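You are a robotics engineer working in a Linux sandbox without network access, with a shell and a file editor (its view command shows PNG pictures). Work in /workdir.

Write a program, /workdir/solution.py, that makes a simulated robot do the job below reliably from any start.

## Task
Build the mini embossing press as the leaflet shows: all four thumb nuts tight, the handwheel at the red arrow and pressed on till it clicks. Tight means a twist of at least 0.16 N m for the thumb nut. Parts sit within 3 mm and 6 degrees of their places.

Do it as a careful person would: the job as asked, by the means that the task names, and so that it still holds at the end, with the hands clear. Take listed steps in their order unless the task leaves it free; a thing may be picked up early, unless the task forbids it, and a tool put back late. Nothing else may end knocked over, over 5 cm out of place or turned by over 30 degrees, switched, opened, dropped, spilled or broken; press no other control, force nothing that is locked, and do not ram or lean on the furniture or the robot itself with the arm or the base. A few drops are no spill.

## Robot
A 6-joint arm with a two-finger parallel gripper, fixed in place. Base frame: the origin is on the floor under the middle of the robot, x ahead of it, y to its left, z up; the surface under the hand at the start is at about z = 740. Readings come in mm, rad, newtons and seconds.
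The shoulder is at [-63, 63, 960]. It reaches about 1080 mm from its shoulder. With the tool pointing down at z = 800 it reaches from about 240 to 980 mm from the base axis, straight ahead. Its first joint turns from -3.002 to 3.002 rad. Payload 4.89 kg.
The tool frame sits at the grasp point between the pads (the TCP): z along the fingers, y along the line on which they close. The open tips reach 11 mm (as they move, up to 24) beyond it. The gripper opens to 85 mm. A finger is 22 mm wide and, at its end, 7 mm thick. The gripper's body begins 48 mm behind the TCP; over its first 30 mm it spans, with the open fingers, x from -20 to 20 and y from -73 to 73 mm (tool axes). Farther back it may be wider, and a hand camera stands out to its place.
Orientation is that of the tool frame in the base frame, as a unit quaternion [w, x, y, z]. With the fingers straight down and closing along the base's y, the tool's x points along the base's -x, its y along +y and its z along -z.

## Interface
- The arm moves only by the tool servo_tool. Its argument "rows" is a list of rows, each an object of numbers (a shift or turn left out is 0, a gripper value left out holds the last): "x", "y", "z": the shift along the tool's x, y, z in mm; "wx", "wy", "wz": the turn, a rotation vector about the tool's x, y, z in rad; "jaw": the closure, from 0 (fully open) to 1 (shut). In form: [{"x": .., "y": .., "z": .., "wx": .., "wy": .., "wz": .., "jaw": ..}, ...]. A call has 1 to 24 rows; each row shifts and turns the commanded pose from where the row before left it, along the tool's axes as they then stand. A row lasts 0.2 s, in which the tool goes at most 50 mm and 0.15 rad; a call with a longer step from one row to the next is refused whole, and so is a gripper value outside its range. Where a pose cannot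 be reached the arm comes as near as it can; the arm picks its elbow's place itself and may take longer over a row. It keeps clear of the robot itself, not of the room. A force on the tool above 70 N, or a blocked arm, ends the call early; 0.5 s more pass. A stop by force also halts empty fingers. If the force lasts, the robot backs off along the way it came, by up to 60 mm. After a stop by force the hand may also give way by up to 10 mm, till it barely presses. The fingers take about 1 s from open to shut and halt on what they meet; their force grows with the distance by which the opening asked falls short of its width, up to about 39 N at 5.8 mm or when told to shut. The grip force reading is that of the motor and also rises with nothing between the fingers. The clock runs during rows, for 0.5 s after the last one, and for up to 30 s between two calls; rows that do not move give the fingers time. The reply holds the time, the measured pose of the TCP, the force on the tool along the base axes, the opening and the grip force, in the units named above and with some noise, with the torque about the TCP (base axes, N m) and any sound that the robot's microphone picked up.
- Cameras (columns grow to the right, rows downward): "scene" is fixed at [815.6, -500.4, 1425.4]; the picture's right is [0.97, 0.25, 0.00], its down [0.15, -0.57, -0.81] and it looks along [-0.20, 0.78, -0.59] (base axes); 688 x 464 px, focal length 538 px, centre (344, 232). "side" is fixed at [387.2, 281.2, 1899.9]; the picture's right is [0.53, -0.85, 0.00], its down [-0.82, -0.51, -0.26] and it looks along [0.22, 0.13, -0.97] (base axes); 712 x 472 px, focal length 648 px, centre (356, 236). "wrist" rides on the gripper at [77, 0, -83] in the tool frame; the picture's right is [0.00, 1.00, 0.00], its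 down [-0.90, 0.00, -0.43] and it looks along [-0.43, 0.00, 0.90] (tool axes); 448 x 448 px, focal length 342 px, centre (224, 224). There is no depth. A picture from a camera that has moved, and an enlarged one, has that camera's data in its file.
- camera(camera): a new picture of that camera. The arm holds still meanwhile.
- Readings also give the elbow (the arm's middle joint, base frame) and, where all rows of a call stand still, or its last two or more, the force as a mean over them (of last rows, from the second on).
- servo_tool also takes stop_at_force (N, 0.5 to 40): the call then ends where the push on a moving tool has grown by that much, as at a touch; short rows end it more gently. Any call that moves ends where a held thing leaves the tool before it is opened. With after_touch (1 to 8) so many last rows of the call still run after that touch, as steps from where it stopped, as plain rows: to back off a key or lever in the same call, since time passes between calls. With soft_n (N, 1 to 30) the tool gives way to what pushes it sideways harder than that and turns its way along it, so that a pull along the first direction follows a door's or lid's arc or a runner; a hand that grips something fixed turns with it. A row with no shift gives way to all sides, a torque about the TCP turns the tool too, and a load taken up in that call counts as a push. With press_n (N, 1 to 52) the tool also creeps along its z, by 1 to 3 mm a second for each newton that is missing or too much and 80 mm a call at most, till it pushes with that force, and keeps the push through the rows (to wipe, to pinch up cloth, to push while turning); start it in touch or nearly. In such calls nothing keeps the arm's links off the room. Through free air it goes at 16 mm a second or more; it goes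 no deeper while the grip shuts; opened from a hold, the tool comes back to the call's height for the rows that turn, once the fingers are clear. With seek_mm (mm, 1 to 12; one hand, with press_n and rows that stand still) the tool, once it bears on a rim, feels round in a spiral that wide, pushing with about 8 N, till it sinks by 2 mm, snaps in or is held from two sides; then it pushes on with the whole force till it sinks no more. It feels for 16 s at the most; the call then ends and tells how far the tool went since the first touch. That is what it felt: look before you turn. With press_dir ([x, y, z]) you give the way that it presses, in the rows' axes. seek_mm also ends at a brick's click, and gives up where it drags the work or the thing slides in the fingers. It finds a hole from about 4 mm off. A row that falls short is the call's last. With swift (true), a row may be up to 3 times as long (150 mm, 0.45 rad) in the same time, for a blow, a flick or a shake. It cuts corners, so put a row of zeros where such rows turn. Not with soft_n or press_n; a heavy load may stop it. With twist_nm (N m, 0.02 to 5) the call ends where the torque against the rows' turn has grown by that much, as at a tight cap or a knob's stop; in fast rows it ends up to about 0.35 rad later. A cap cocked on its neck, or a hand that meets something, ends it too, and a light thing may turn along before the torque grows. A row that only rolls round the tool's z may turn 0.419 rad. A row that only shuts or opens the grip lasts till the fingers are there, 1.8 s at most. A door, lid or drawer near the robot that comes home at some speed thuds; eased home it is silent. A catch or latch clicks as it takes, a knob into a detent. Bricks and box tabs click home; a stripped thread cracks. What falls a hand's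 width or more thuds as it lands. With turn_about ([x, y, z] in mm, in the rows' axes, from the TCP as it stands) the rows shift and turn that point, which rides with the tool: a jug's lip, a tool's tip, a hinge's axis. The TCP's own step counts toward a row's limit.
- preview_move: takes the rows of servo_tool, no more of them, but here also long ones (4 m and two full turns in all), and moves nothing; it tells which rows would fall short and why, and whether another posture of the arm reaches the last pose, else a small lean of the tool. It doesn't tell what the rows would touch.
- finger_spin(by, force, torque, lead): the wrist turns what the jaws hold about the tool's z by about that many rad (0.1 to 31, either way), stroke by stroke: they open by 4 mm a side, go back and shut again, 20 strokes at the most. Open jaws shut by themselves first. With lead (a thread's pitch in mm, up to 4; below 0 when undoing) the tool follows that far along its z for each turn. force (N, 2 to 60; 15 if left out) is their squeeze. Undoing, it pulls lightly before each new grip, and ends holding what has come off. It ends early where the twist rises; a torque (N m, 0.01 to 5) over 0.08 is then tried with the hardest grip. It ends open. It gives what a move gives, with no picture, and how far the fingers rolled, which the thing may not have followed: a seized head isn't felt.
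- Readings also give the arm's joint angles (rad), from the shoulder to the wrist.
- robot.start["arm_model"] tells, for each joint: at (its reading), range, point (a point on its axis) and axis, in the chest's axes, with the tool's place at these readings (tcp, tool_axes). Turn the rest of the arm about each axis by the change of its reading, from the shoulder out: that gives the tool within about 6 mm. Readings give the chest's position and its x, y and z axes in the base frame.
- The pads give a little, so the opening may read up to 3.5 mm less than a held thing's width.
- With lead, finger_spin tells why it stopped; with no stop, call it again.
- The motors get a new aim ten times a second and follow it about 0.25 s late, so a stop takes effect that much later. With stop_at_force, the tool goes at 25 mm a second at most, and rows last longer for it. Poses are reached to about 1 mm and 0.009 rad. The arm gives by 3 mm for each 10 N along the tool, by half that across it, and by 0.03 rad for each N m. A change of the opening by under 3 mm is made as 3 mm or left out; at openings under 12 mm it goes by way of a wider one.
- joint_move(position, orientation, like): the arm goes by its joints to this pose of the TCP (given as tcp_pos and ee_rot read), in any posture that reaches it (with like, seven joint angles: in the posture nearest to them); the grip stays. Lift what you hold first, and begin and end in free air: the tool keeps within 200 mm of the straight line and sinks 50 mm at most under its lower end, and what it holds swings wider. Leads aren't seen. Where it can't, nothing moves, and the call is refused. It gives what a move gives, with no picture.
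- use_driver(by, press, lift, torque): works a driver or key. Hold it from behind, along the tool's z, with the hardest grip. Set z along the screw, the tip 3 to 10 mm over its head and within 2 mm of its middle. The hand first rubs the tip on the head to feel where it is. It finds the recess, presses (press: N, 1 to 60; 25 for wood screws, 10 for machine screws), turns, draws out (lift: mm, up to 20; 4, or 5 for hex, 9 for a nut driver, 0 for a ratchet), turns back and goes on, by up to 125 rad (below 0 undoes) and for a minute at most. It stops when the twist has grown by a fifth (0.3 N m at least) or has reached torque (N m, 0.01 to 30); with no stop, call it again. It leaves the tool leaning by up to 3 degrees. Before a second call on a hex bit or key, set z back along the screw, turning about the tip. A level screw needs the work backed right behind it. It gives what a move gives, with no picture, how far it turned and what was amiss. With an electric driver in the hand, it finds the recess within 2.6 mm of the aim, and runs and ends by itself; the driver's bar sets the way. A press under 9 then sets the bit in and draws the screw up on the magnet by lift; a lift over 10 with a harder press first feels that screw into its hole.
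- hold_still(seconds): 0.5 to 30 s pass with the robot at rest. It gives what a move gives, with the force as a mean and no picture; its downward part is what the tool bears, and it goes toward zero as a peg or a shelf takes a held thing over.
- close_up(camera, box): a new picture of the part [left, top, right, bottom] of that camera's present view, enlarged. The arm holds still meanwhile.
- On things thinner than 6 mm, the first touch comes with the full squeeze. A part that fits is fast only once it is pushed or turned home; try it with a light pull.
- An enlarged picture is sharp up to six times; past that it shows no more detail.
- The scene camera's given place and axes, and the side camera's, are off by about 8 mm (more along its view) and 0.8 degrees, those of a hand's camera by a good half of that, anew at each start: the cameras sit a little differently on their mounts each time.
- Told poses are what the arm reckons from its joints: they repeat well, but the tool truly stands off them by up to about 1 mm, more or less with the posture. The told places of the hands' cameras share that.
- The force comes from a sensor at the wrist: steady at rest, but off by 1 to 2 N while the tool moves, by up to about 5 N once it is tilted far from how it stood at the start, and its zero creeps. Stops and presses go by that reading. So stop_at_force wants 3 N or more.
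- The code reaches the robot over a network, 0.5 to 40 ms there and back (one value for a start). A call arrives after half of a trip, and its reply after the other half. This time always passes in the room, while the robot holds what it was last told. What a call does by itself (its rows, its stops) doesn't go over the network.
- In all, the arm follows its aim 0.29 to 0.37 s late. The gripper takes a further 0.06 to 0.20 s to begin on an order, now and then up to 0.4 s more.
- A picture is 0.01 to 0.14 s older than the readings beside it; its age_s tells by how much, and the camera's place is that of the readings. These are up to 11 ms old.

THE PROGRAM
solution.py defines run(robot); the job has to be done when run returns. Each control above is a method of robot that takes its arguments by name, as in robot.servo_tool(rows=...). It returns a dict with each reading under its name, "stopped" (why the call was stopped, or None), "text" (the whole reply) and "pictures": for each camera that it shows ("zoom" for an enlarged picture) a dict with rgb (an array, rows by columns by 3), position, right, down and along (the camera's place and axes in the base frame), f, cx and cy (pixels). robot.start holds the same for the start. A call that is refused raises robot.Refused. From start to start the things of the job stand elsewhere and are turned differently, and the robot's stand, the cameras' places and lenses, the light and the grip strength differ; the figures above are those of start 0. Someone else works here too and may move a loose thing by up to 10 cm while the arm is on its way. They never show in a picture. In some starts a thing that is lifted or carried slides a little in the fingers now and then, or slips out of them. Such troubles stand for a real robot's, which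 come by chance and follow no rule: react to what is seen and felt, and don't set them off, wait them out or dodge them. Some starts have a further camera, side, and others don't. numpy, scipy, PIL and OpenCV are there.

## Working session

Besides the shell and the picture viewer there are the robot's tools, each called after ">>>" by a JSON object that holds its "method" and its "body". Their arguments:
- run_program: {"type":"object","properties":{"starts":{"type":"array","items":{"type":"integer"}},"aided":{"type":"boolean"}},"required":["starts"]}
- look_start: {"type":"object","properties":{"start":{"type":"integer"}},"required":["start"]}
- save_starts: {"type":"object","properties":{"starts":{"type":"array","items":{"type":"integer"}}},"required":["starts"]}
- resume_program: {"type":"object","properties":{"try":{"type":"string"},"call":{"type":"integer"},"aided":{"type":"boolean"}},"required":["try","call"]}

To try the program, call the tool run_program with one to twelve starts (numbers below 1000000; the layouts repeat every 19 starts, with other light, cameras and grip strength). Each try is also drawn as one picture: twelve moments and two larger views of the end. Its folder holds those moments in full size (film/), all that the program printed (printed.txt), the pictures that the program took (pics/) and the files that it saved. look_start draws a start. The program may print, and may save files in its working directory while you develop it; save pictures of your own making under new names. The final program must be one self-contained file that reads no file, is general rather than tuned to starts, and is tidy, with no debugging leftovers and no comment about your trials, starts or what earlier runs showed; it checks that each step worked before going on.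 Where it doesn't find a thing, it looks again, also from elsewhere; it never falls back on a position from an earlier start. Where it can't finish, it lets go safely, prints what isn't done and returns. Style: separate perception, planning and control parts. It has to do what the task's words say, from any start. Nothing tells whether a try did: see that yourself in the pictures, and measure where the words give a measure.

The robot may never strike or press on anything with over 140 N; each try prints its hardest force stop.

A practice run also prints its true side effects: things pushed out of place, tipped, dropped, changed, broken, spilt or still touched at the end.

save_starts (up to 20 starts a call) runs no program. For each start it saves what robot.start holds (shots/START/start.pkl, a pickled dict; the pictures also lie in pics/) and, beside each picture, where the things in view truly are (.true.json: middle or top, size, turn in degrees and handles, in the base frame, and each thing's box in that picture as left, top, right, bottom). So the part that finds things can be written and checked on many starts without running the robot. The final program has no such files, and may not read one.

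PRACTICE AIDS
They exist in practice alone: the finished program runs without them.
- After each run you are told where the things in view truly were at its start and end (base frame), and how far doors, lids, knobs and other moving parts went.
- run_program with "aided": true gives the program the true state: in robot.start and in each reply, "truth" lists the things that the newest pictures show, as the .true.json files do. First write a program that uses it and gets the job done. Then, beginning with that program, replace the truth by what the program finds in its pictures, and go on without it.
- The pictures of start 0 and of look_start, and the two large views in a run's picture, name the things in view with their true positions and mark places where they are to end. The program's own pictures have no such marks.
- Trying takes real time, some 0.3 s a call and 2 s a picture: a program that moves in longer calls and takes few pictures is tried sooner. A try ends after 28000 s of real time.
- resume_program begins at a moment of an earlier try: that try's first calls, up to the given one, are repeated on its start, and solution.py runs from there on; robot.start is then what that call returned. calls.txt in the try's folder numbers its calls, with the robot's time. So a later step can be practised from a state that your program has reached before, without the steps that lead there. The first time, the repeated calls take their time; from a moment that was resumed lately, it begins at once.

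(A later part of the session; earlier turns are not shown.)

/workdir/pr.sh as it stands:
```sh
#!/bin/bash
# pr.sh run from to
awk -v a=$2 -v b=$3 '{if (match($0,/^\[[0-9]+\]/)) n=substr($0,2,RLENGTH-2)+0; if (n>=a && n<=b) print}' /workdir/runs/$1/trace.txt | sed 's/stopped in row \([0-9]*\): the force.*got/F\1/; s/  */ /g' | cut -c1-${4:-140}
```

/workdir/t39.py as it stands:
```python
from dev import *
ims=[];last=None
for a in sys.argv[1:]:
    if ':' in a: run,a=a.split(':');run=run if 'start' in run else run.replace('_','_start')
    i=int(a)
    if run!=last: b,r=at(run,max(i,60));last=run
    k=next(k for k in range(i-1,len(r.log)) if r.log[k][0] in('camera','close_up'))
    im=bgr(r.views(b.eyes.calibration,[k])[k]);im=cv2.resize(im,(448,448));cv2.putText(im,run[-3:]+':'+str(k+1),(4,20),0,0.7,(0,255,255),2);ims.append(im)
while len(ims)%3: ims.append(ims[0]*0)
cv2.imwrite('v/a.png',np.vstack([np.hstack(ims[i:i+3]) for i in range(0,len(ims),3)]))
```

>>> {"method": "run_program", "body": {"starts": [106,107,108,109,110,111]}}

```text
start 106: the program ran to its end; ended at 1113 s after 566 calls; force stops 0; side effects: none; picture: runs/028_start106/film.png
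truly, at the start (base frame, mm): press base middle [764.0, 471.0, 801.0], turned -130.0 degrees; foot bearing middle [420.0, 439.0, 765.0], turned 7.0 degrees; foot bearing middle [596.0, 611.0, 765.0], turned -132.0 degrees; double bearing middle [425.0, 529.0, 765.0], turned -44.0 degrees; double bearing middle [549.0, 736.0, 762.0], turned 111.0 degrees; bearing cap middle [508.0, 632.0, 757.0], turned -144.0 degrees; bearing cap middle [654.0, 695.0, 749.0], turned 57.0 degrees; long drive roller middle [774.0, 116.0, 763.0], turned 45.0 degrees; short idle roller middle [803.0, 167.0, 763.0], turned 45.0 degrees; feed table middle [891.0, 339.0, 779.0], turned -45.0 degrees; feed table middle [1011.0, 246.0, 779.0], turned 120.0 degrees; handle plate middle [827.0, 247.0, 776.0], turned -45.0 degrees; thumb nut middle [320.0, 631.0, 755.0], turned 44.0 degrees; thumb nut middle [389.0, 634.0, 755.0], turned 137.0 degrees; thumb nut middle [410.0, 683.0, 755.0], turned -134.0 degrees; thumb nut middle [527.0, 792.0, 747.0], turned -55.0 degrees
truly, at the end (base frame, mm): press base middle [728.0, 460.0, 801.0], turned -130.0 degrees; foot bearing middle [420.0, 439.0, 765.0], turned 7.0 degrees; foot bearing middle [568.0, 623.0, 765.0], turned -131.0 degrees; double bearing middle [425.0, 529.0, 765.0], turned -44.0 degrees; double bearing middle [549.0, 736.0, 762.0], turned 111.0 degrees; bearing cap middle [508.0, 632.0, 757.0], turned -145.0 degrees; bearing cap middle [654.0, 695.0, 749.0], turned 57.0 degrees; long drive roller middle [774.0, 116.0, 763.0], turned 45.0 degrees; short idle roller middle [803.0, 167.0, 763.0], turned 45.0 degrees; feed table middle [891.0, 339.0, 779.0], turned -45.0 degrees; feed table middle [1011.0, 246.0, 779.0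], turned 120.0 degrees; handle plate middle [760.0, 405.0, 786.0], turned -108.0 degrees; thumb nut middle [320.0, 631.0, 755.0], turned 44.0 degrees; thumb nut middle [660.0, 558.0, 747.0], turned -33.0 degrees; thumb nut middle [410.0, 683.0, 755.0], turned -134.0 degrees; thumb nut middle [527.0, 792.0, 747.0], turned -55.0 degrees
LAB wheel 0 True
LAB wheel 1 True
LAB wheel 2 True
LAB wheel 3 True
LAB plate 0 True
LAB plate 1 True
LAB plate 2 True
LAB plate 3 True
LAB nut 0 True
LAB nut 1 True
LAB nut 2 True
LAB nut 3 True
Setback: the fingers met something on the way to the short idle roller.
Setback: the fingers met something on the way to the short idle roller.
Setback: the fingers met something on the way to the short idle roller.
Setback: the fingers met something on the way to the short idle roller.
Setback: the fingers met something on the way to the short idle roller.
Setback: the fingers met something on the way to the short idle roller.
LAB idle 0 False
The press is built.
real s 1202 cpu 361 calls 566 pictures 212

start 107: the program ran to its end; ended at 2262 s after 1055 calls; force stops 0; side effects: none; picture: runs/028_start107/film.png
truly, at the start (base frame, mm): press base middle [607.0, 500.0, 801.0], turned 71.0 degrees; foot bearing middle [270.0, 450.0, 765.0], turned -120.0 degrees; foot bearing middle [426.0, 586.0, 765.0], turned -45.0 degrees; double bearing middle [216.0, 514.0, 765.0], turned -2.0 degrees; double bearing middle [515.0, 663.0, 757.0], turned -18.0 degrees; bearing cap middle [348.0, 510.0, 757.0], turned -48.0 degrees; bearing cap middle [375.0, 776.0, 754.0], turned -84.0 degrees; long drive roller middle [624.0, 124.0, 763.0], turned 45.0 degrees; short idle roller middle [654.0, 175.0, 763.0], turned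 45.0 degrees; feed table middle [731.0, 369.0, 779.0], turned -101.0 degrees; feed table middle [901.0, 309.0, 771.0], turned -31.0 degrees; handle plate middle [678.0, 255.0, 776.0], turned -45.0 degrees; thumb nut middle [184.0, 597.0, 755.0], turned -135.0 degrees; thumb nut middle [226.0, 622.0, 755.0], turned 83.0 degrees; thumb nut middle [293.0, 696.0, 755.0], turned 56.0 degrees; thumb nut middle [321.0, 732.0, 755.0], turned -135.0 degrees
truly, at the end (base frame, mm): press base middle [606.0, 501.0, 801.0], turned -159.0 degrees; foot bearing middle [270.0, 450.0, 765.0], turned -120.0 degrees; foot bearing middle [426.0, 586.0, 765.0], turned -45.0 degrees; double bearing middle [216.0, 514.0, 765.0], turned -2.0 degrees; double bearing middle [515.0, 663.0, 757.0], turned -18.0 degrees; bearing cap middle [348.0, 510.0, 757.0], turned -48.0 degrees; bearing cap middle [375.0, 776.0, 754.0], turned -84.0 degrees; long drive roller middle [624.0, 124.0, 763.0], turned 45.0 degrees; short idle roller middle [654.0, 175.0, 763.0], turned 45.0 degrees; feed table middle [731.0, 369.0, 779.0], turned -100.0 degrees; feed table middle [909.0, 319.0, 771.0], turned -48.0 degrees; handle plate middle [598.0, 266.0, 767.0], turned -79.0 degrees; thumb nut middle [184.0, 597.0, 755.0], turned -135.0 degrees; thumb nut middle [226.0, 622.0, 755.0], turned 83.0 degrees; thumb nut middle [293.0, 696.0, 755.0], turned 56.0 degrees; thumb nut middle [441.0, 561.0, 755.0], turned 106.0 degrees
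: no handwheel is in sight.
Setback: no handwheel is in sight.
Setback: no handwheel is in sight.
Setback: no handwheel is in sight.
Setback: no handwheel is in sight.
Setback: no handwheel is in sight.
LAB wheel 1 False
LAB plate 0 True
LAB plate 1 True
Setback: no handle plate is in sight.
Setback: no handle plate is in sight.
Setback: no handle plate is in sight.
Setback: no handle plate is in sight.
Setback: no handle plate is in sight.
Setback: no handle plate is in sight.
LAB plate 2 False
LAB nut 0 True
Setback: the thumb nut is not where it was.
LAB nut 1 True
LAB nut 2 True
LAB nut 3 True
Setback: no short idle roller is in sight.
Setback: no short idle roller is in sight.
Setback: no short idle roller is in sight.
Setback: no short idle roller is in sight.
Setback: no short idle roller is in sight.
Setback: no short idle roller is in sight.
LAB idle 0 False
The press is built.
real s 2316 cpu 937 calls 1055 pictures 473

start 108: the program ran to its end; ended at 2243 s after 1031 calls; force stops 0; side effects: none; picture: runs/028_start108/film.png
truly, at the start (base frame, mm): press base middle [746.0, 488.0, 801.0], turned 163.0 degrees; foot bearing middle [455.0, 509.0, 765.0], turned -150.0 degrees; foot bearing middle [567.0, 620.0, 765.0], turned -108.0 degrees; double bearing middle [409.0, 430.0, 762.0], turned -98.0 degrees; double bearing middle [659.0, 689.0, 757.0], turned 160.0 degrees; bearing cap middle [389.0, 576.0, 757.0], turned -45.0 degrees; bearing cap middle [509.0, 680.0, 757.0], turned 117.0 degrees; long drive roller middle [774.0, 116.0, 763.0], turned 45.0 degrees; short idle roller middle [803.0, 167.0, 763.0], turned 45.0 degrees; feed table middle [891.0, 340.0, 779.0], turned -45.0 degrees; feed table middle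 [1067.0, 343.0, 771.0], turned -65.0 degrees; handle plate middle [827.0, 248.0, 776.0], turned -45.0 degrees; thumb nut middle [354.0, 596.0, 755.0], turned -21.0 degrees; thumb nut middle [373.0, 668.0, 755.0], turned 131.0 degrees; thumb nut middle [399.0, 731.0, 752.0], turned -127.0 degrees; thumb nut middle [464.0, 733.0, 755.0], turned -135.0 degrees
truly, at the end (base frame, mm): press base middle [723.0, 476.0, 801.0], turned -147.0 degrees; foot bearing middle [455.0, 509.0, 765.0], turned -150.0 degrees; foot bearing middle [567.0, 620.0, 765.0], turned -108.0 degrees; double bearing middle [409.0, 430.0, 762.0], turned -98.0 degrees; double bearing middle [659.0, 689.0, 757.0], turned 160.0 degrees; bearing cap middle [389.0, 576.0, 757.0], turned -45.0 degrees; bearing cap middle [509.0, 680.0, 757.0], turned 117.0 degrees; long drive roller middle [774.0, 116.0, 763.0], turned 45.0 degrees; short idle roller middle [254.0, 750.0, 755.0], turned 101.0 degrees; feed table middle [621.0, 305.0, 771.0], turned -158.0 degrees; feed table middle [1067.0, 343.0, 771.0], turned -65.0 degrees; handle plate middle [843.0, 333.0, 774.0], turned -101.0 degrees; thumb nut middle [354.0, 596.0, 755.0], turned -21.0 degrees; thumb nut middle [372.0, 668.0, 755.0], turned 131.0 degrees; thumb nut middle [399.0, 731.0, 752.0], turned -127.0 degrees; thumb nut middle [564.0, 545.0, 755.0], turned -48.0 degrees
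LAB wheel 0 True
Setback: the handwheel cannot be taken as it lies.
Setback: the handwheel cannot be taken as it lies.
LAB wheel 1 True
LAB wheel 2 True
LAB wheel 3 True
LAB plate 0 True
LAB plate 1 True
LAB plate 2 True
LAB plate 3 True
LAB nut 0 True
Setback: the thumb nut is not between the pads.
LAB nut 1 True
LAB nut 2 True
LAB nut 3 True
Setback: the short idle roller is not where it was.
Setback: no short idle roller is in sight.
Setback: no short idle roller is in sight.
Setback: no short idle roller is in sight.
Setback: no short idle roller is in sight.
Setback: no short idle roller is in sight.
Setback: no short idle roller is in sight.
LAB idle 0 False
The press is built.
real s 2176 cpu 859 calls 1031 pictures 422

start 109: the program ran to its end; ended at 2087 s after 1048 calls; force stops 0; side effects: ep hood was dropped, not set down; picture: runs/028_start109/film.png
truly, at the start (base frame, mm): press base middle [613.0, 419.0, 801.0], turned -14.0 degrees; foot bearing middle [383.0, 521.0, 765.0], turned 133.0 degrees; foot bearing middle [429.0, 516.0, 765.0], turned -45.0 degrees; double bearing middle [145.0, 469.0, 749.0], turned 36.0 degrees; double bearing middle [390.0, 728.0, 757.0], turned 57.0 degrees; bearing cap middle [337.0, 400.0, 757.0], turned 115.0 degrees; bearing cap middle [450.0, 638.0, 749.0], turned 65.0 degrees; long drive roller middle [632.0, 45.0, 763.0], turned 45.0 degrees; short idle roller middle [662.0, 96.0, 763.0], turned 45.0 degrees; feed table middle [750.0, 269.0, 779.0], turned -45.0 degrees; feed table middle [984.0, 299.0, 771.0], turned -64.0 degrees; handle plate middle [686.0, 177.0, 776.0], turned -45.0 degrees; thumb nut middle [199.0, 523.0, 755.0], turned 90.0 degrees; thumb nut middle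 [232.0, 571.0, 755.0], turned -135.0 degrees; thumb nut middle [296.0, 600.0, 755.0], turned 91.0 degrees; thumb nut middle [322.0, 662.0, 755.0], turned -135.0 degrees
truly, at the end (base frame, mm): press base middle [614.0, 419.0, 801.0], turned -124.0 degrees; foot bearing middle [383.0, 521.0, 765.0], turned 133.0 degrees; foot bearing middle [429.0, 516.0, 765.0], turned -45.0 degrees; double bearing middle [145.0, 469.0, 749.0], turned 36.0 degrees; double bearing middle [390.0, 728.0, 757.0], turned 57.0 degrees; bearing cap middle [337.0, 400.0, 757.0], turned 115.0 degrees; bearing cap middle [450.0, 638.0, 749.0], turned 65.0 degrees; long drive roller middle [632.0, 45.0, 763.0], turned 45.0 degrees; short idle roller middle [662.0, 96.0, 763.0], turned 45.0 degrees; feed table middle [480.0, 277.0, 771.0], turned -146.0 degrees; feed table middle [984.0, 299.0, 771.0], turned -64.0 degrees; handle plate middle [652.0, 343.0, 784.0], turned -103.0 degrees; thumb nut middle [199.0, 523.0, 755.0], turned 90.0 degrees; thumb nut middle [232.0, 571.0, 755.0], turned -135.0 degrees; thumb nut middle [584.0, 638.0, 750.0], turned -76.0 degrees; thumb nut middle [452.0, 416.0, 747.0], turned 150.0 degrees
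LAB wheel 0 True
LAB wheel 1 True
Setback: the part slipped out of the fingers.
Setback: the part slipped out of the fingers.
LAB wheel 2 False
LAB plate 0 True
LAB plate 1 True
LAB plate 2 True
LAB plate 3 True
LAB nut 0 True
LAB nut 1 True
Setback: the part slipped out of the fingers.
LAB nut 2 True
Setback: the thumb nut is not between the pads.
LAB nut 3 True
Setback: the fingers met something on the way to the short idle roller.
Setback: the fingers met something on the way to the short idle roller.
Setback: the fingers met something on the way to the short idle roller.
Setback: the fingers met something on the way to the short idle roller.
Setback: the fingers met something on the way to the short idle roller.
Setback: the fingers met something on the way to the short idle roller.
LAB idle 0 False
The press is built.
real s 1993 cpu 693 calls 1048 pictures 398

start 110: the program ran to its end; ended at 1822 s after 836 calls; force stops 0; side effects: none; picture: runs/028_start110/film.png
truly, at the start (base frame, mm): press base middle [688.0, 474.0, 801.0], turned -42.0 degrees; foot bearing middle [401.0, 492.0, 765.0], turned -10.0 degrees; foot bearing middle [569.0, 554.0, 765.0], turned 12.0 degrees; double bearing middle [436.0, 561.0, 765.0], turned 48.0 degrees; double bearing middle [474.0, 629.0, 765.0], turned 154.0 degrees; bearing cap middle [321.0, 457.0, 755.0], turned -167.0 degrees; bearing cap middle [470.0, 750.0, 749.0], turned 45.0 degrees; long drive roller middle [736.0, 65.0, 763.0], turned 49.0 degrees; short idle roller middle [762.0, 118.0, 763.0], turned 49.0 degrees; feed table middle [794.0, 333.0, 779.0], turned -46.0 degrees; feed table middle [980.0, 249.0, 776.0], turned 58.0 degrees; handle plate middle [774.0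, 222.0, 776.0], turned -45.0 degrees; thumb nut middle [274.0, 560.0, 755.0], turned 177.0 degrees; thumb nut middle [338.0, 607.0, 755.0], turned -135.0 degrees; thumb nut middle [383.0, 652.0, 755.0], turned -135.0 degrees; thumb nut middle [428.0, 697.0, 755.0], turned -135.0 degrees
truly, at the end (base frame, mm): press base middle [685.0, 475.0, 801.0], turned -124.0 degrees; foot bearing middle [401.0, 492.0, 765.0], turned -10.0 degrees; foot bearing middle [569.0, 554.0, 765.0], turned 12.0 degrees; double bearing middle [436.0, 561.0, 765.0], turned 48.0 degrees; double bearing middle [474.0, 629.0, 765.0], turned 154.0 degrees; bearing cap middle [321.0, 457.0, 755.0], turned -167.0 degrees; bearing cap middle [470.0, 750.0, 749.0], turned 45.0 degrees; long drive roller middle [736.0, 65.0, 763.0], turned 49.0 degrees; short idle roller middle [762.0, 118.0, 763.0], turned 49.0 degrees; feed table middle [775.0, 365.0, 789.0], turned -28.0 degrees; feed table middle [980.0, 249.0, 776.0], turned 58.0 degrees; handle plate middle [727.0, 401.0, 783.0], turned -119.0 degrees; thumb nut middle [274.0, 560.0, 755.0], turned 177.0 degrees; thumb nut middle [338.0, 607.0, 755.0], turned -135.0 degrees; thumb nut middle [383.0, 652.0, 755.0], turned -135.0 degrees; thumb nut middle [630.0, 594.0, 747.0], turned -120.0 degrees
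LAB wheel 0 True
LAB wheel 1 True
LAB wheel 2 True
LAB wheel 3 True
LAB plate 0 True
LAB plate 1 True
Setback: no handle plate is in sight.
Setback: no handle plate is in sight.
Setback: no handle plate is in sight.
Setback: no handle plate is in sight.
Setback: no handle plate is in sight.
Setback: no handle plate is in sight.
LAB plate 2 False
LAB nut 0 True
LAB nut 1 True
LAB nut 2 True
LAB nut 3 True
Setback: the fingers met something on the way to the short idle roller.
Setback: the fingers met something on the way to the short idle roller.
Setback: the fingers met something on the way to the short idle roller.
Setback: the fingers met something on the way to the short idle roller.
Setback: the fingers met something on the way to the short idle roller.
Setback: the fingers met something on the way to the short idle roller.
LAB idle 0 False
The press is built.
real s 1928 cpu 735 calls 836 pictures 355

start 111: the program ran to its end; ended at 913 s after 474 calls; force stops 0; side effects: none; picture: runs/028_start111/film.png
truly, at the start (base frame, mm): press base middle [671.0, 424.0, 801.0], turned -125.0 degrees; foot bearing middle [433.0, 455.0, 765.0], turned -153.0 degrees; foot bearing middle [525.0, 531.0, 765.0], turned 60.0 degrees; double bearing middle [331.0, 440.0, 765.0], turned 92.0 degrees; double bearing middle [592.0, 614.0, 757.0], turned -24.0 degrees; bearing cap middle [387.0, 360.0, 757.0], turned -1.0 degrees; bearing cap middle [494.0, 638.0, 755.0], turned 176.0 degrees; long drive roller middle [683.0, 48.0, 763.0], turned 44.0 degrees; short idle roller middle [714.0, 99.0, 763.0], turned 44.0 degrees; feed table middle [772.0, 306.0, 779.0], turned -114.0 degrees; feed table middle [949.0, 165.0, 779.0], turned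 -114.0 degrees; handle plate middle [739.0, 179.0, 776.0], turned -46.0 degrees; thumb nut middle [249.0, 452.0, 752.0], turned 144.0 degrees; thumb nut middle [303.0, 571.0, 755.0], turned -135.0 degrees; thumb nut middle [355.0, 658.0, 755.0], turned 148.0 degrees; thumb nut middle [411.0, 675.0, 755.0], turned 150.0 degrees
truly, at the end (base frame, mm): press base middle [671.0, 424.0, 801.0], turned -125.0 degrees; foot bearing middle [433.0, 455.0, 765.0], turned -153.0 degrees; foot bearing middle [525.0, 531.0, 765.0], turned 60.0 degrees; double bearing middle [331.0, 440.0, 765.0], turned 92.0 degrees; double bearing middle [592.0, 614.0, 757.0], turned -24.0 degrees; bearing cap middle [387.0, 360.0, 757.0], turned -1.0 degrees; bearing cap middle [494.0, 638.0, 755.0], turned 176.0 degrees; long drive roller middle [683.0, 48.0, 763.0], turned 44.0 degrees; short idle roller middle [714.0, 99.0, 763.0], turned 44.0 degrees; feed table middle [772.0, 306.0, 779.0], turned -113.0 degrees; feed table middle [949.0, 165.0, 779.0], turned -114.0 degrees; handle plate middle [610.0, 270.0, 760.0], turned -120.0 degrees; thumb nut middle [249.0, 452.0, 752.0], turned 144.0 degrees; thumb nut middle [303.0, 571.0, 755.0], turned -135.0 degrees; thumb nut middle [355.0, 658.0, 755.0], turned 148.0 degrees; thumb nut middle [627.0, 435.0, 770.0], turned -34.0 degrees
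wheel 2 True
LAB wheel 3 True
LAB plate 0 True
Setback: the handle plate is not between the pads.
Setback: the handle plate is not between the pads.
Setback: the handle plate is not between the pads.
Setback: the handle plate is not between the pads.
Setback: the handle plate is not between the pads.
Setback: the handle plate is not between the pads.
LAB plate 1 False
LAB nut 0 True
LAB nut 1 True
LAB nut 2 True
LAB nut 3 True
Setback: the fingers met something on the way to the short idle roller.
Setback: the fingers met something on the way to the short idle roller.
Setback: the fingers met something on the way to the short idle roller.
Setback: the fingers met something on the way to the short idle roller.
Setback: the fingers met something on the way to the short idle roller.
Setback: the fingers met something on the way to the short idle roller.
LAB idle 0 False
The press is built.
real s 957 cpu 283 calls 474 pictures 180
```

```bash
cd /workdir && for s in 106 107 108 109 110 111; do echo == $s; grep -E "tilt|DROP|Setback|shove|astray|LAB|stop: .*(left|blocked)" runs/028_start$s/trace.txt | grep -E "wheel|plate|left" | grep -v "LAB.*True\|for the test" | sed 's/  */ /g; s/handwheel/W/; s/handle plate/P/; s/array//g; s/, np.False_//; s/ cost [0-9.]*//; s/fit \[.*/fit/; s/stopped in.*tool;.*one/SLIP/' | awk '{k=$0; sub(/^\[[0-9]+\]/,"",k); if(!(k in seen)) print; seen[k]=1}' | cut -c1-110; done
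```

```text
== 106
[70] W [936. 149. 764.] [-0.01 0. 1. ] tilt 30 w 23.6 36 fit
[81] DROP W [895. 177. 881.] to press 330
[93] W [906. 178. 773.] [-0.25 -0.03 0.97] tilt 15 w 23.6 36 fit
[104] DROP W [714. 282. 868.] to press 180
[115] W [731. 294. 771.] [0.22 0.37 0.9 ] tilt 27 w 23.6 36 fit
[127] DROP W [646. 305. 814.] to press 176
[138] W [662. 326. 756.] [0. 0. 1.] tilt 30 w 23.6 36 fit
[149] DROP W [612. 315. 804.] to press 185
[160] P [827. 248. 776.] [0. 0. 1.] tilt 0 w 15.6 34 fit
[172] DROP P [760. 405. 923.] to press 64
[209] astray P [(([759., 406., 785.]), ([-0., -0., 1.]), np.True_)]
[213] astray P [(([760., 406., 785.]), ([-0., 0., 1.]), np.True_)]
[213] P [760. 406. 785.] [-0. 0. 1.] tilt 0 w 15.6 34 fit
[225] DROP P [760. 406. 890.] to press 64
[262] astray P [(([759., 406., 785.]), ([-0. , -0.01, 1. ]), np.True_)]
[315] astray P [(([759., 405., 785.]), ([-0., -0., 1.]), np.True_)]
[319] astray P [(([760., 405., 785.]), ([-0., 0., 1.]), np.True_)]
[319] P [760. 405. 785.] [-0. 0. 1.] tilt 0 w 15.6 34 fit
[331] DROP P [760. 406. 949.] to press 64
== 107
[75] W [785. 156. 763.] [-0.01 -0. 1. ] tilt 30 w 23.6 36 fit
[86] DROP W [681. 284. 880.] to press 230
[123] astray W []
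Setback: no W is in sight.
LAB wheel 1 False
[284] P [677. 255. 775.] [0. 0. 1.] tilt 0 w 15.6 34 fit
[296] DROP P [677. 256. 923.] to press 255
[344] P [676. 255. 775.] [ 0. -0. 1.] tilt 0 w 15.6 34 fit
[355] DROP P [670. 304. 948.] to press 207
[393] astray P []
Setback: no P is in sight.
LAB plate 2 False
== 108
[72] W [936. 148. 763.] [0.01 0.01 1. ] tilt 30 w 23.6 36 fit
[84] DROP W [845. 237. 880.] to press 268
[120] astray W []
[127] astray W [(([883., 250., 786.]), ([-0.06, -0.67, 0.74]))]
[131] astray W [(([883., 250., 786.]), ([-0.05, -0.67, 0.74]))]
Setback: the W cannot be taken as it lies.
[195] shove W [883. 250. 786.] [-38. 66. 0.]
[216] astray W [(([866., 298., 774.]), ([ 0.05, -0.27, 0.96]))]
[216] W [866. 298. 774.] [ 0.05 -0.27 0.96] tilt 29 w 23.6 36 fit
[228] DROP W [732. 356. 920.] to press 121
[239] W [734. 338. 756.] [-0. 0. 1.] tilt 30 w 23.6 36 fit
[250] DROP W [709. 352. 904.] to press 124
[261] W [722. 341. 764.] [-0.11 -0.18 0.98] tilt 20 w 23.6 36 fit
[272] DROP W [717. 350. 912.] to press 126
[283] P [827. 247. 775.] [-0. -0. 1.] tilt 0 w 15.6 34 fit
[294] DROP P [827. 247. 947.] to press 252
[305] P [827. 247. 775.] [0. 0. 1.] tilt 0 w 15.6 34 fit
[316] DROP P [795. 338. 947.] to press 156
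[363] P [807. 345. 774.] [-0.01 -0.01 1. ] tilt 1 w 15.6 34 fit
[374] DROP P [806. 346. 898.] to press 154
[421] P [838. 330. 779.] [0. 0.37 0.93] tilt 37 w 15.6 34 fit
[432] DROP P [864. 318. 947.] to press 212
== 109
[75] W [795. 78. 764.] [ 0.01 -0. 1. ] tilt 30 w 23.6 36 fit
[86] DROP W [792. 80. 882.] to press 383
[97] W [785. 87. 763.] [-0. -0. 1.] tilt 30 w 23.6 36 fit
[108] DROP W [705. 156. 881.] to press 278
[144] astray W []
[150] astray W [(([746., 178., 787.]), ([ 0.25, -0.6 , 0.76]))]
[154] astray W [(([746., 178., 787.]), ([ 0.24, -0.6 , 0.76]))]
[181] astray W [(([746., 178., 786.]), ([ 0.24, -0.6 , 0.76]))]
[222] stop: SLIP [481.5 275.6 812.3] [-0.2 -0.2 1.6] 22.7
[233] astray W [(([746., 178., 786.]), ([ 0.26, -0.6 , 0.76]))]
[345] stop: SLIP [480.6 275.6 850.6] [-0.8 -0.4 0.3] 31.0
[356] astray W [(([746., 178., 786.]), ([ 0.25, -0.6 , 0.76]))]
LAB wheel 2 False
[460] W [686. 176. 776.] [-0. 0. 1.] tilt 45 w 23.6 36 put [844. 136. 747.]
[481] P [686. 176. 776.] [-0. -0. 1.] tilt 0 w 15.6 34 fit
[492] DROP P [668. 274. 950.] to press 155
[503] P [669. 276. 775.] [-0.02 0. 1. ] tilt 1 w 15.6 34 fit
[514] DROP P [662. 300. 947.] to press 128
[525] P [661. 300. 782.] [0.07 0. 1. ] tilt 4 w 15.6 34 fit
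[536] DROP P [661. 298. 947.] to press 130
[547] P [660. 299. 781.] [0.07 0. 1. ] tilt 4 w 15.6 34 fit
[558] DROP P [645. 345. 948.] to press 80
[594] astray P []
[721] stop: SLIP [477.4 535.7 881.6] [ 0.1 -0.5 -0.7] 0.0
== 110
[75] W [896. 110. 762.] [0. 0. 1.] tilt 30 w 23.6 36 fit
[86] DROP W [667. 275. 880.] to press 201
[97] W [692. 332. 763.] [-0.2 -0.13 0.97] tilt 16 w 23.6 36 fit
[108] DROP W [664. 327. 858.] to press 150
[119] W [668. 337. 755.] [-0. -0. 1.] tilt 30 w 23.6 36 fit
[130] DROP W [629. 324. 813.] to press 163
[141] W [643. 343. 755.] [ 0. -0. 1.] tilt 30 w 23.6 36 fit
[153] DROP W [598. 313. 803.] to press 185
[164] P [776. 221. 775.] [ 0. -0.01 1. ] tilt 0 w 15.6 34 fit
[175] DROP P [735. 375. 946.] to press 110
[186] astray P [(([701., 367., 779.]), ([ 0.24, -0.12, 0.96]), np.True_)]
[186] P [701. 367. 779.] [ 0.24 -0.12 0.96] tilt 16 w 15.6 28 fit
[201] DROP P [690. 368. 932.] to press 107
[237] astray P []
Setback: no P is in sight.
LAB plate 2 False
== 111
[50] W [846. 80. 763.] [-0. -0. 1.] tilt 30 w 23.6 36 fit
[61] DROP W [638. 230. 881.] to press 197
[72] W [641. 263. 760.] [0.04 0.09 1. ] tilt 28 w 23.6 36 fit
[83] DROP W [614. 259. 820.] to press 175
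[116] W [614. 278. 756.] [-0. -0.01 1. ] tilt 30 w 23.6 36 fit
[127] DROP W [579. 266. 810.] to press 183
[138] W [590. 286. 756.] [0. 0. 1.] tilt 30 w 23.6 36 fit
[150] DROP W [572. 268. 807.] to press 185
[161] P [738. 180. 775.] [ 0. -0. 1.] tilt 0 w 15.6 34 fit
[172] DROP P [722. 279. 948.] to press 154
[208] astray P [(([596., 279., 786.]), ([ 0. , -0.47, 0.88]), np.True_)]
[212] P [597. 278. 786.] [ 0. -0.47 0.88] tilt 28 w 15.6 34 fit
Setback: the P is not between the pads.
[226] P [597. 278. 786.] [-0. -0.47 0.88] tilt 28 w 15.6 34 fit
[241] astray P [(([597., 279., 786.]), ([-0. , -0.47, 0.88]), np.True_)]
[241] P [597. 279. 786.] [-0. -0.47 0.88] tilt 28 w 15.6 34 fit
[254] P [597. 279. 786.] [ 0. -0.47 0.88] tilt 28 w 15.6 34 fit
[282] astray P [(([597., 278., 786.]), ([ 0. , -0.47, 0.88]), np.True_)]
LAB plate 1 False
```

```bash
cd /workdir && grep -n "idle" runs/028_start106/trace.txt | head -4 | cut -c1-170; grep -A8 -m1 "idle" runs/028_start106/trace.txt | cut -c1-200;  grep -E "idle" runs/028_start107/trace.txt runs/028_start108/trace.txt | cut -d: -f2 | awk '!s[$2$3$4$5$6]++' | cut -c1-150 | head; ./pr.sh 028_start111 212 222; python t39.py 028_107:89 028_107:358 028_110:204 028_111:212 028_111:217 028_106:$(grep -m1 "idle" runs/028_start106/trace.txt | sed 's/\].*//; s/\[//' | awk '{print $1+2}') 028_109:561 028_109:154 028_108:131
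```

```text
143:[505] short idle roller [803. 168. 762.] [-0.  0.  1.] tilt 12 w 30 48 cost 1.1 fit [ 0.  0. 84.]
146:Setback: the fingers met something on the way to the short idle roller.
149:[516] short idle roller [803. 168. 762.] [ 0. -0.  1.] tilt 12 w 30 48 cost 1.0 fit [ 0.  0. 84.]
152:Setback: the fingers met something on the way to the short idle roller.
[505] short idle roller [803. 168. 762.] [-0.  0.  1.] tilt 12 w 30 48 cost 1.1 fit [ 0.  0. 84.]
[509]   recheck [-0.9  0.4 -0.2 -0.   0.   0. ] 0.81
[510]    stop: stopped in row 14: the force on the tool changed by as much as was asked; the commanded pose now lies on the row's line, as far along as the tool got [806.9 172.  784.4] [-1.4  0.7  5.4
Setback: the fingers met something on the way to the short idle roller.
[511] sought; missing []
[511] SNAP
[516] short idle roller [803. 168. 762.] [ 0. -0.  1.] tilt 12 w 30 48 cost 1.0 fit [ 0.  0. 84.]
[519]   recheck [0.1 0.1 0.4 0.  0.  0. ] 0.8
[520]    stop: stopped in row 13: the force on the tool changed by as much as was asked; the commanded pose now lies on the row's line, as far along as the tool got [806.6 171.6 784.6] [-0.8 -0.9  0. 
[393]   astray short idle roller []
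[399]   astray short idle roller [(array([652., 175., 761.]), array([-0.01,  0.  ,  1.  ]), np.False_)]
[428] sought; missing ['short idle roller', 'handle plate', 'handwheel']
[607]   astray short idle roller [(array([423., 839., 863.]), array([-0.45,  0.02,  0.89]), np.True_)]
[659]   astray short idle roller [(array([485., 817., 756.]), array([ 0.04, -0.  ,  1.  ]), np.False_)]
[718]   astray short idle roller [(array([531., 752., 759.]), array([ 0.13, -0.03,  0.99]), np.False_)]
Setback
LAB idle 0 False
[161] short idle roller [882. 250. 788.] [-0.06 -0.67  0.74] tilt 12 w 30 42 cost 11.6 put [256. 752. 754.]
[533]   astray short idle roller [(array([682., 763., 766.]), array([ 0.21, -0.01,  0.98]), np.False_)]
[212] handle plate [597. 278. 786.] [ 0. -0.47 0.88] tilt 28 w 15.6 34 cost 2.4 fit [ 0. 0. 102.]
[216] recheck [ 0.4 -0.1 -0.6 0.1 0.2 0. ] 0.73
[218] recheck [-0.2 -0.3 0.2 0.1 -0. 0. ] 0.73
[219] width 0.0 of 15.6
Setback: the handle plate is not between the pads.
[221] sought; missing []
[221] SNAP
```

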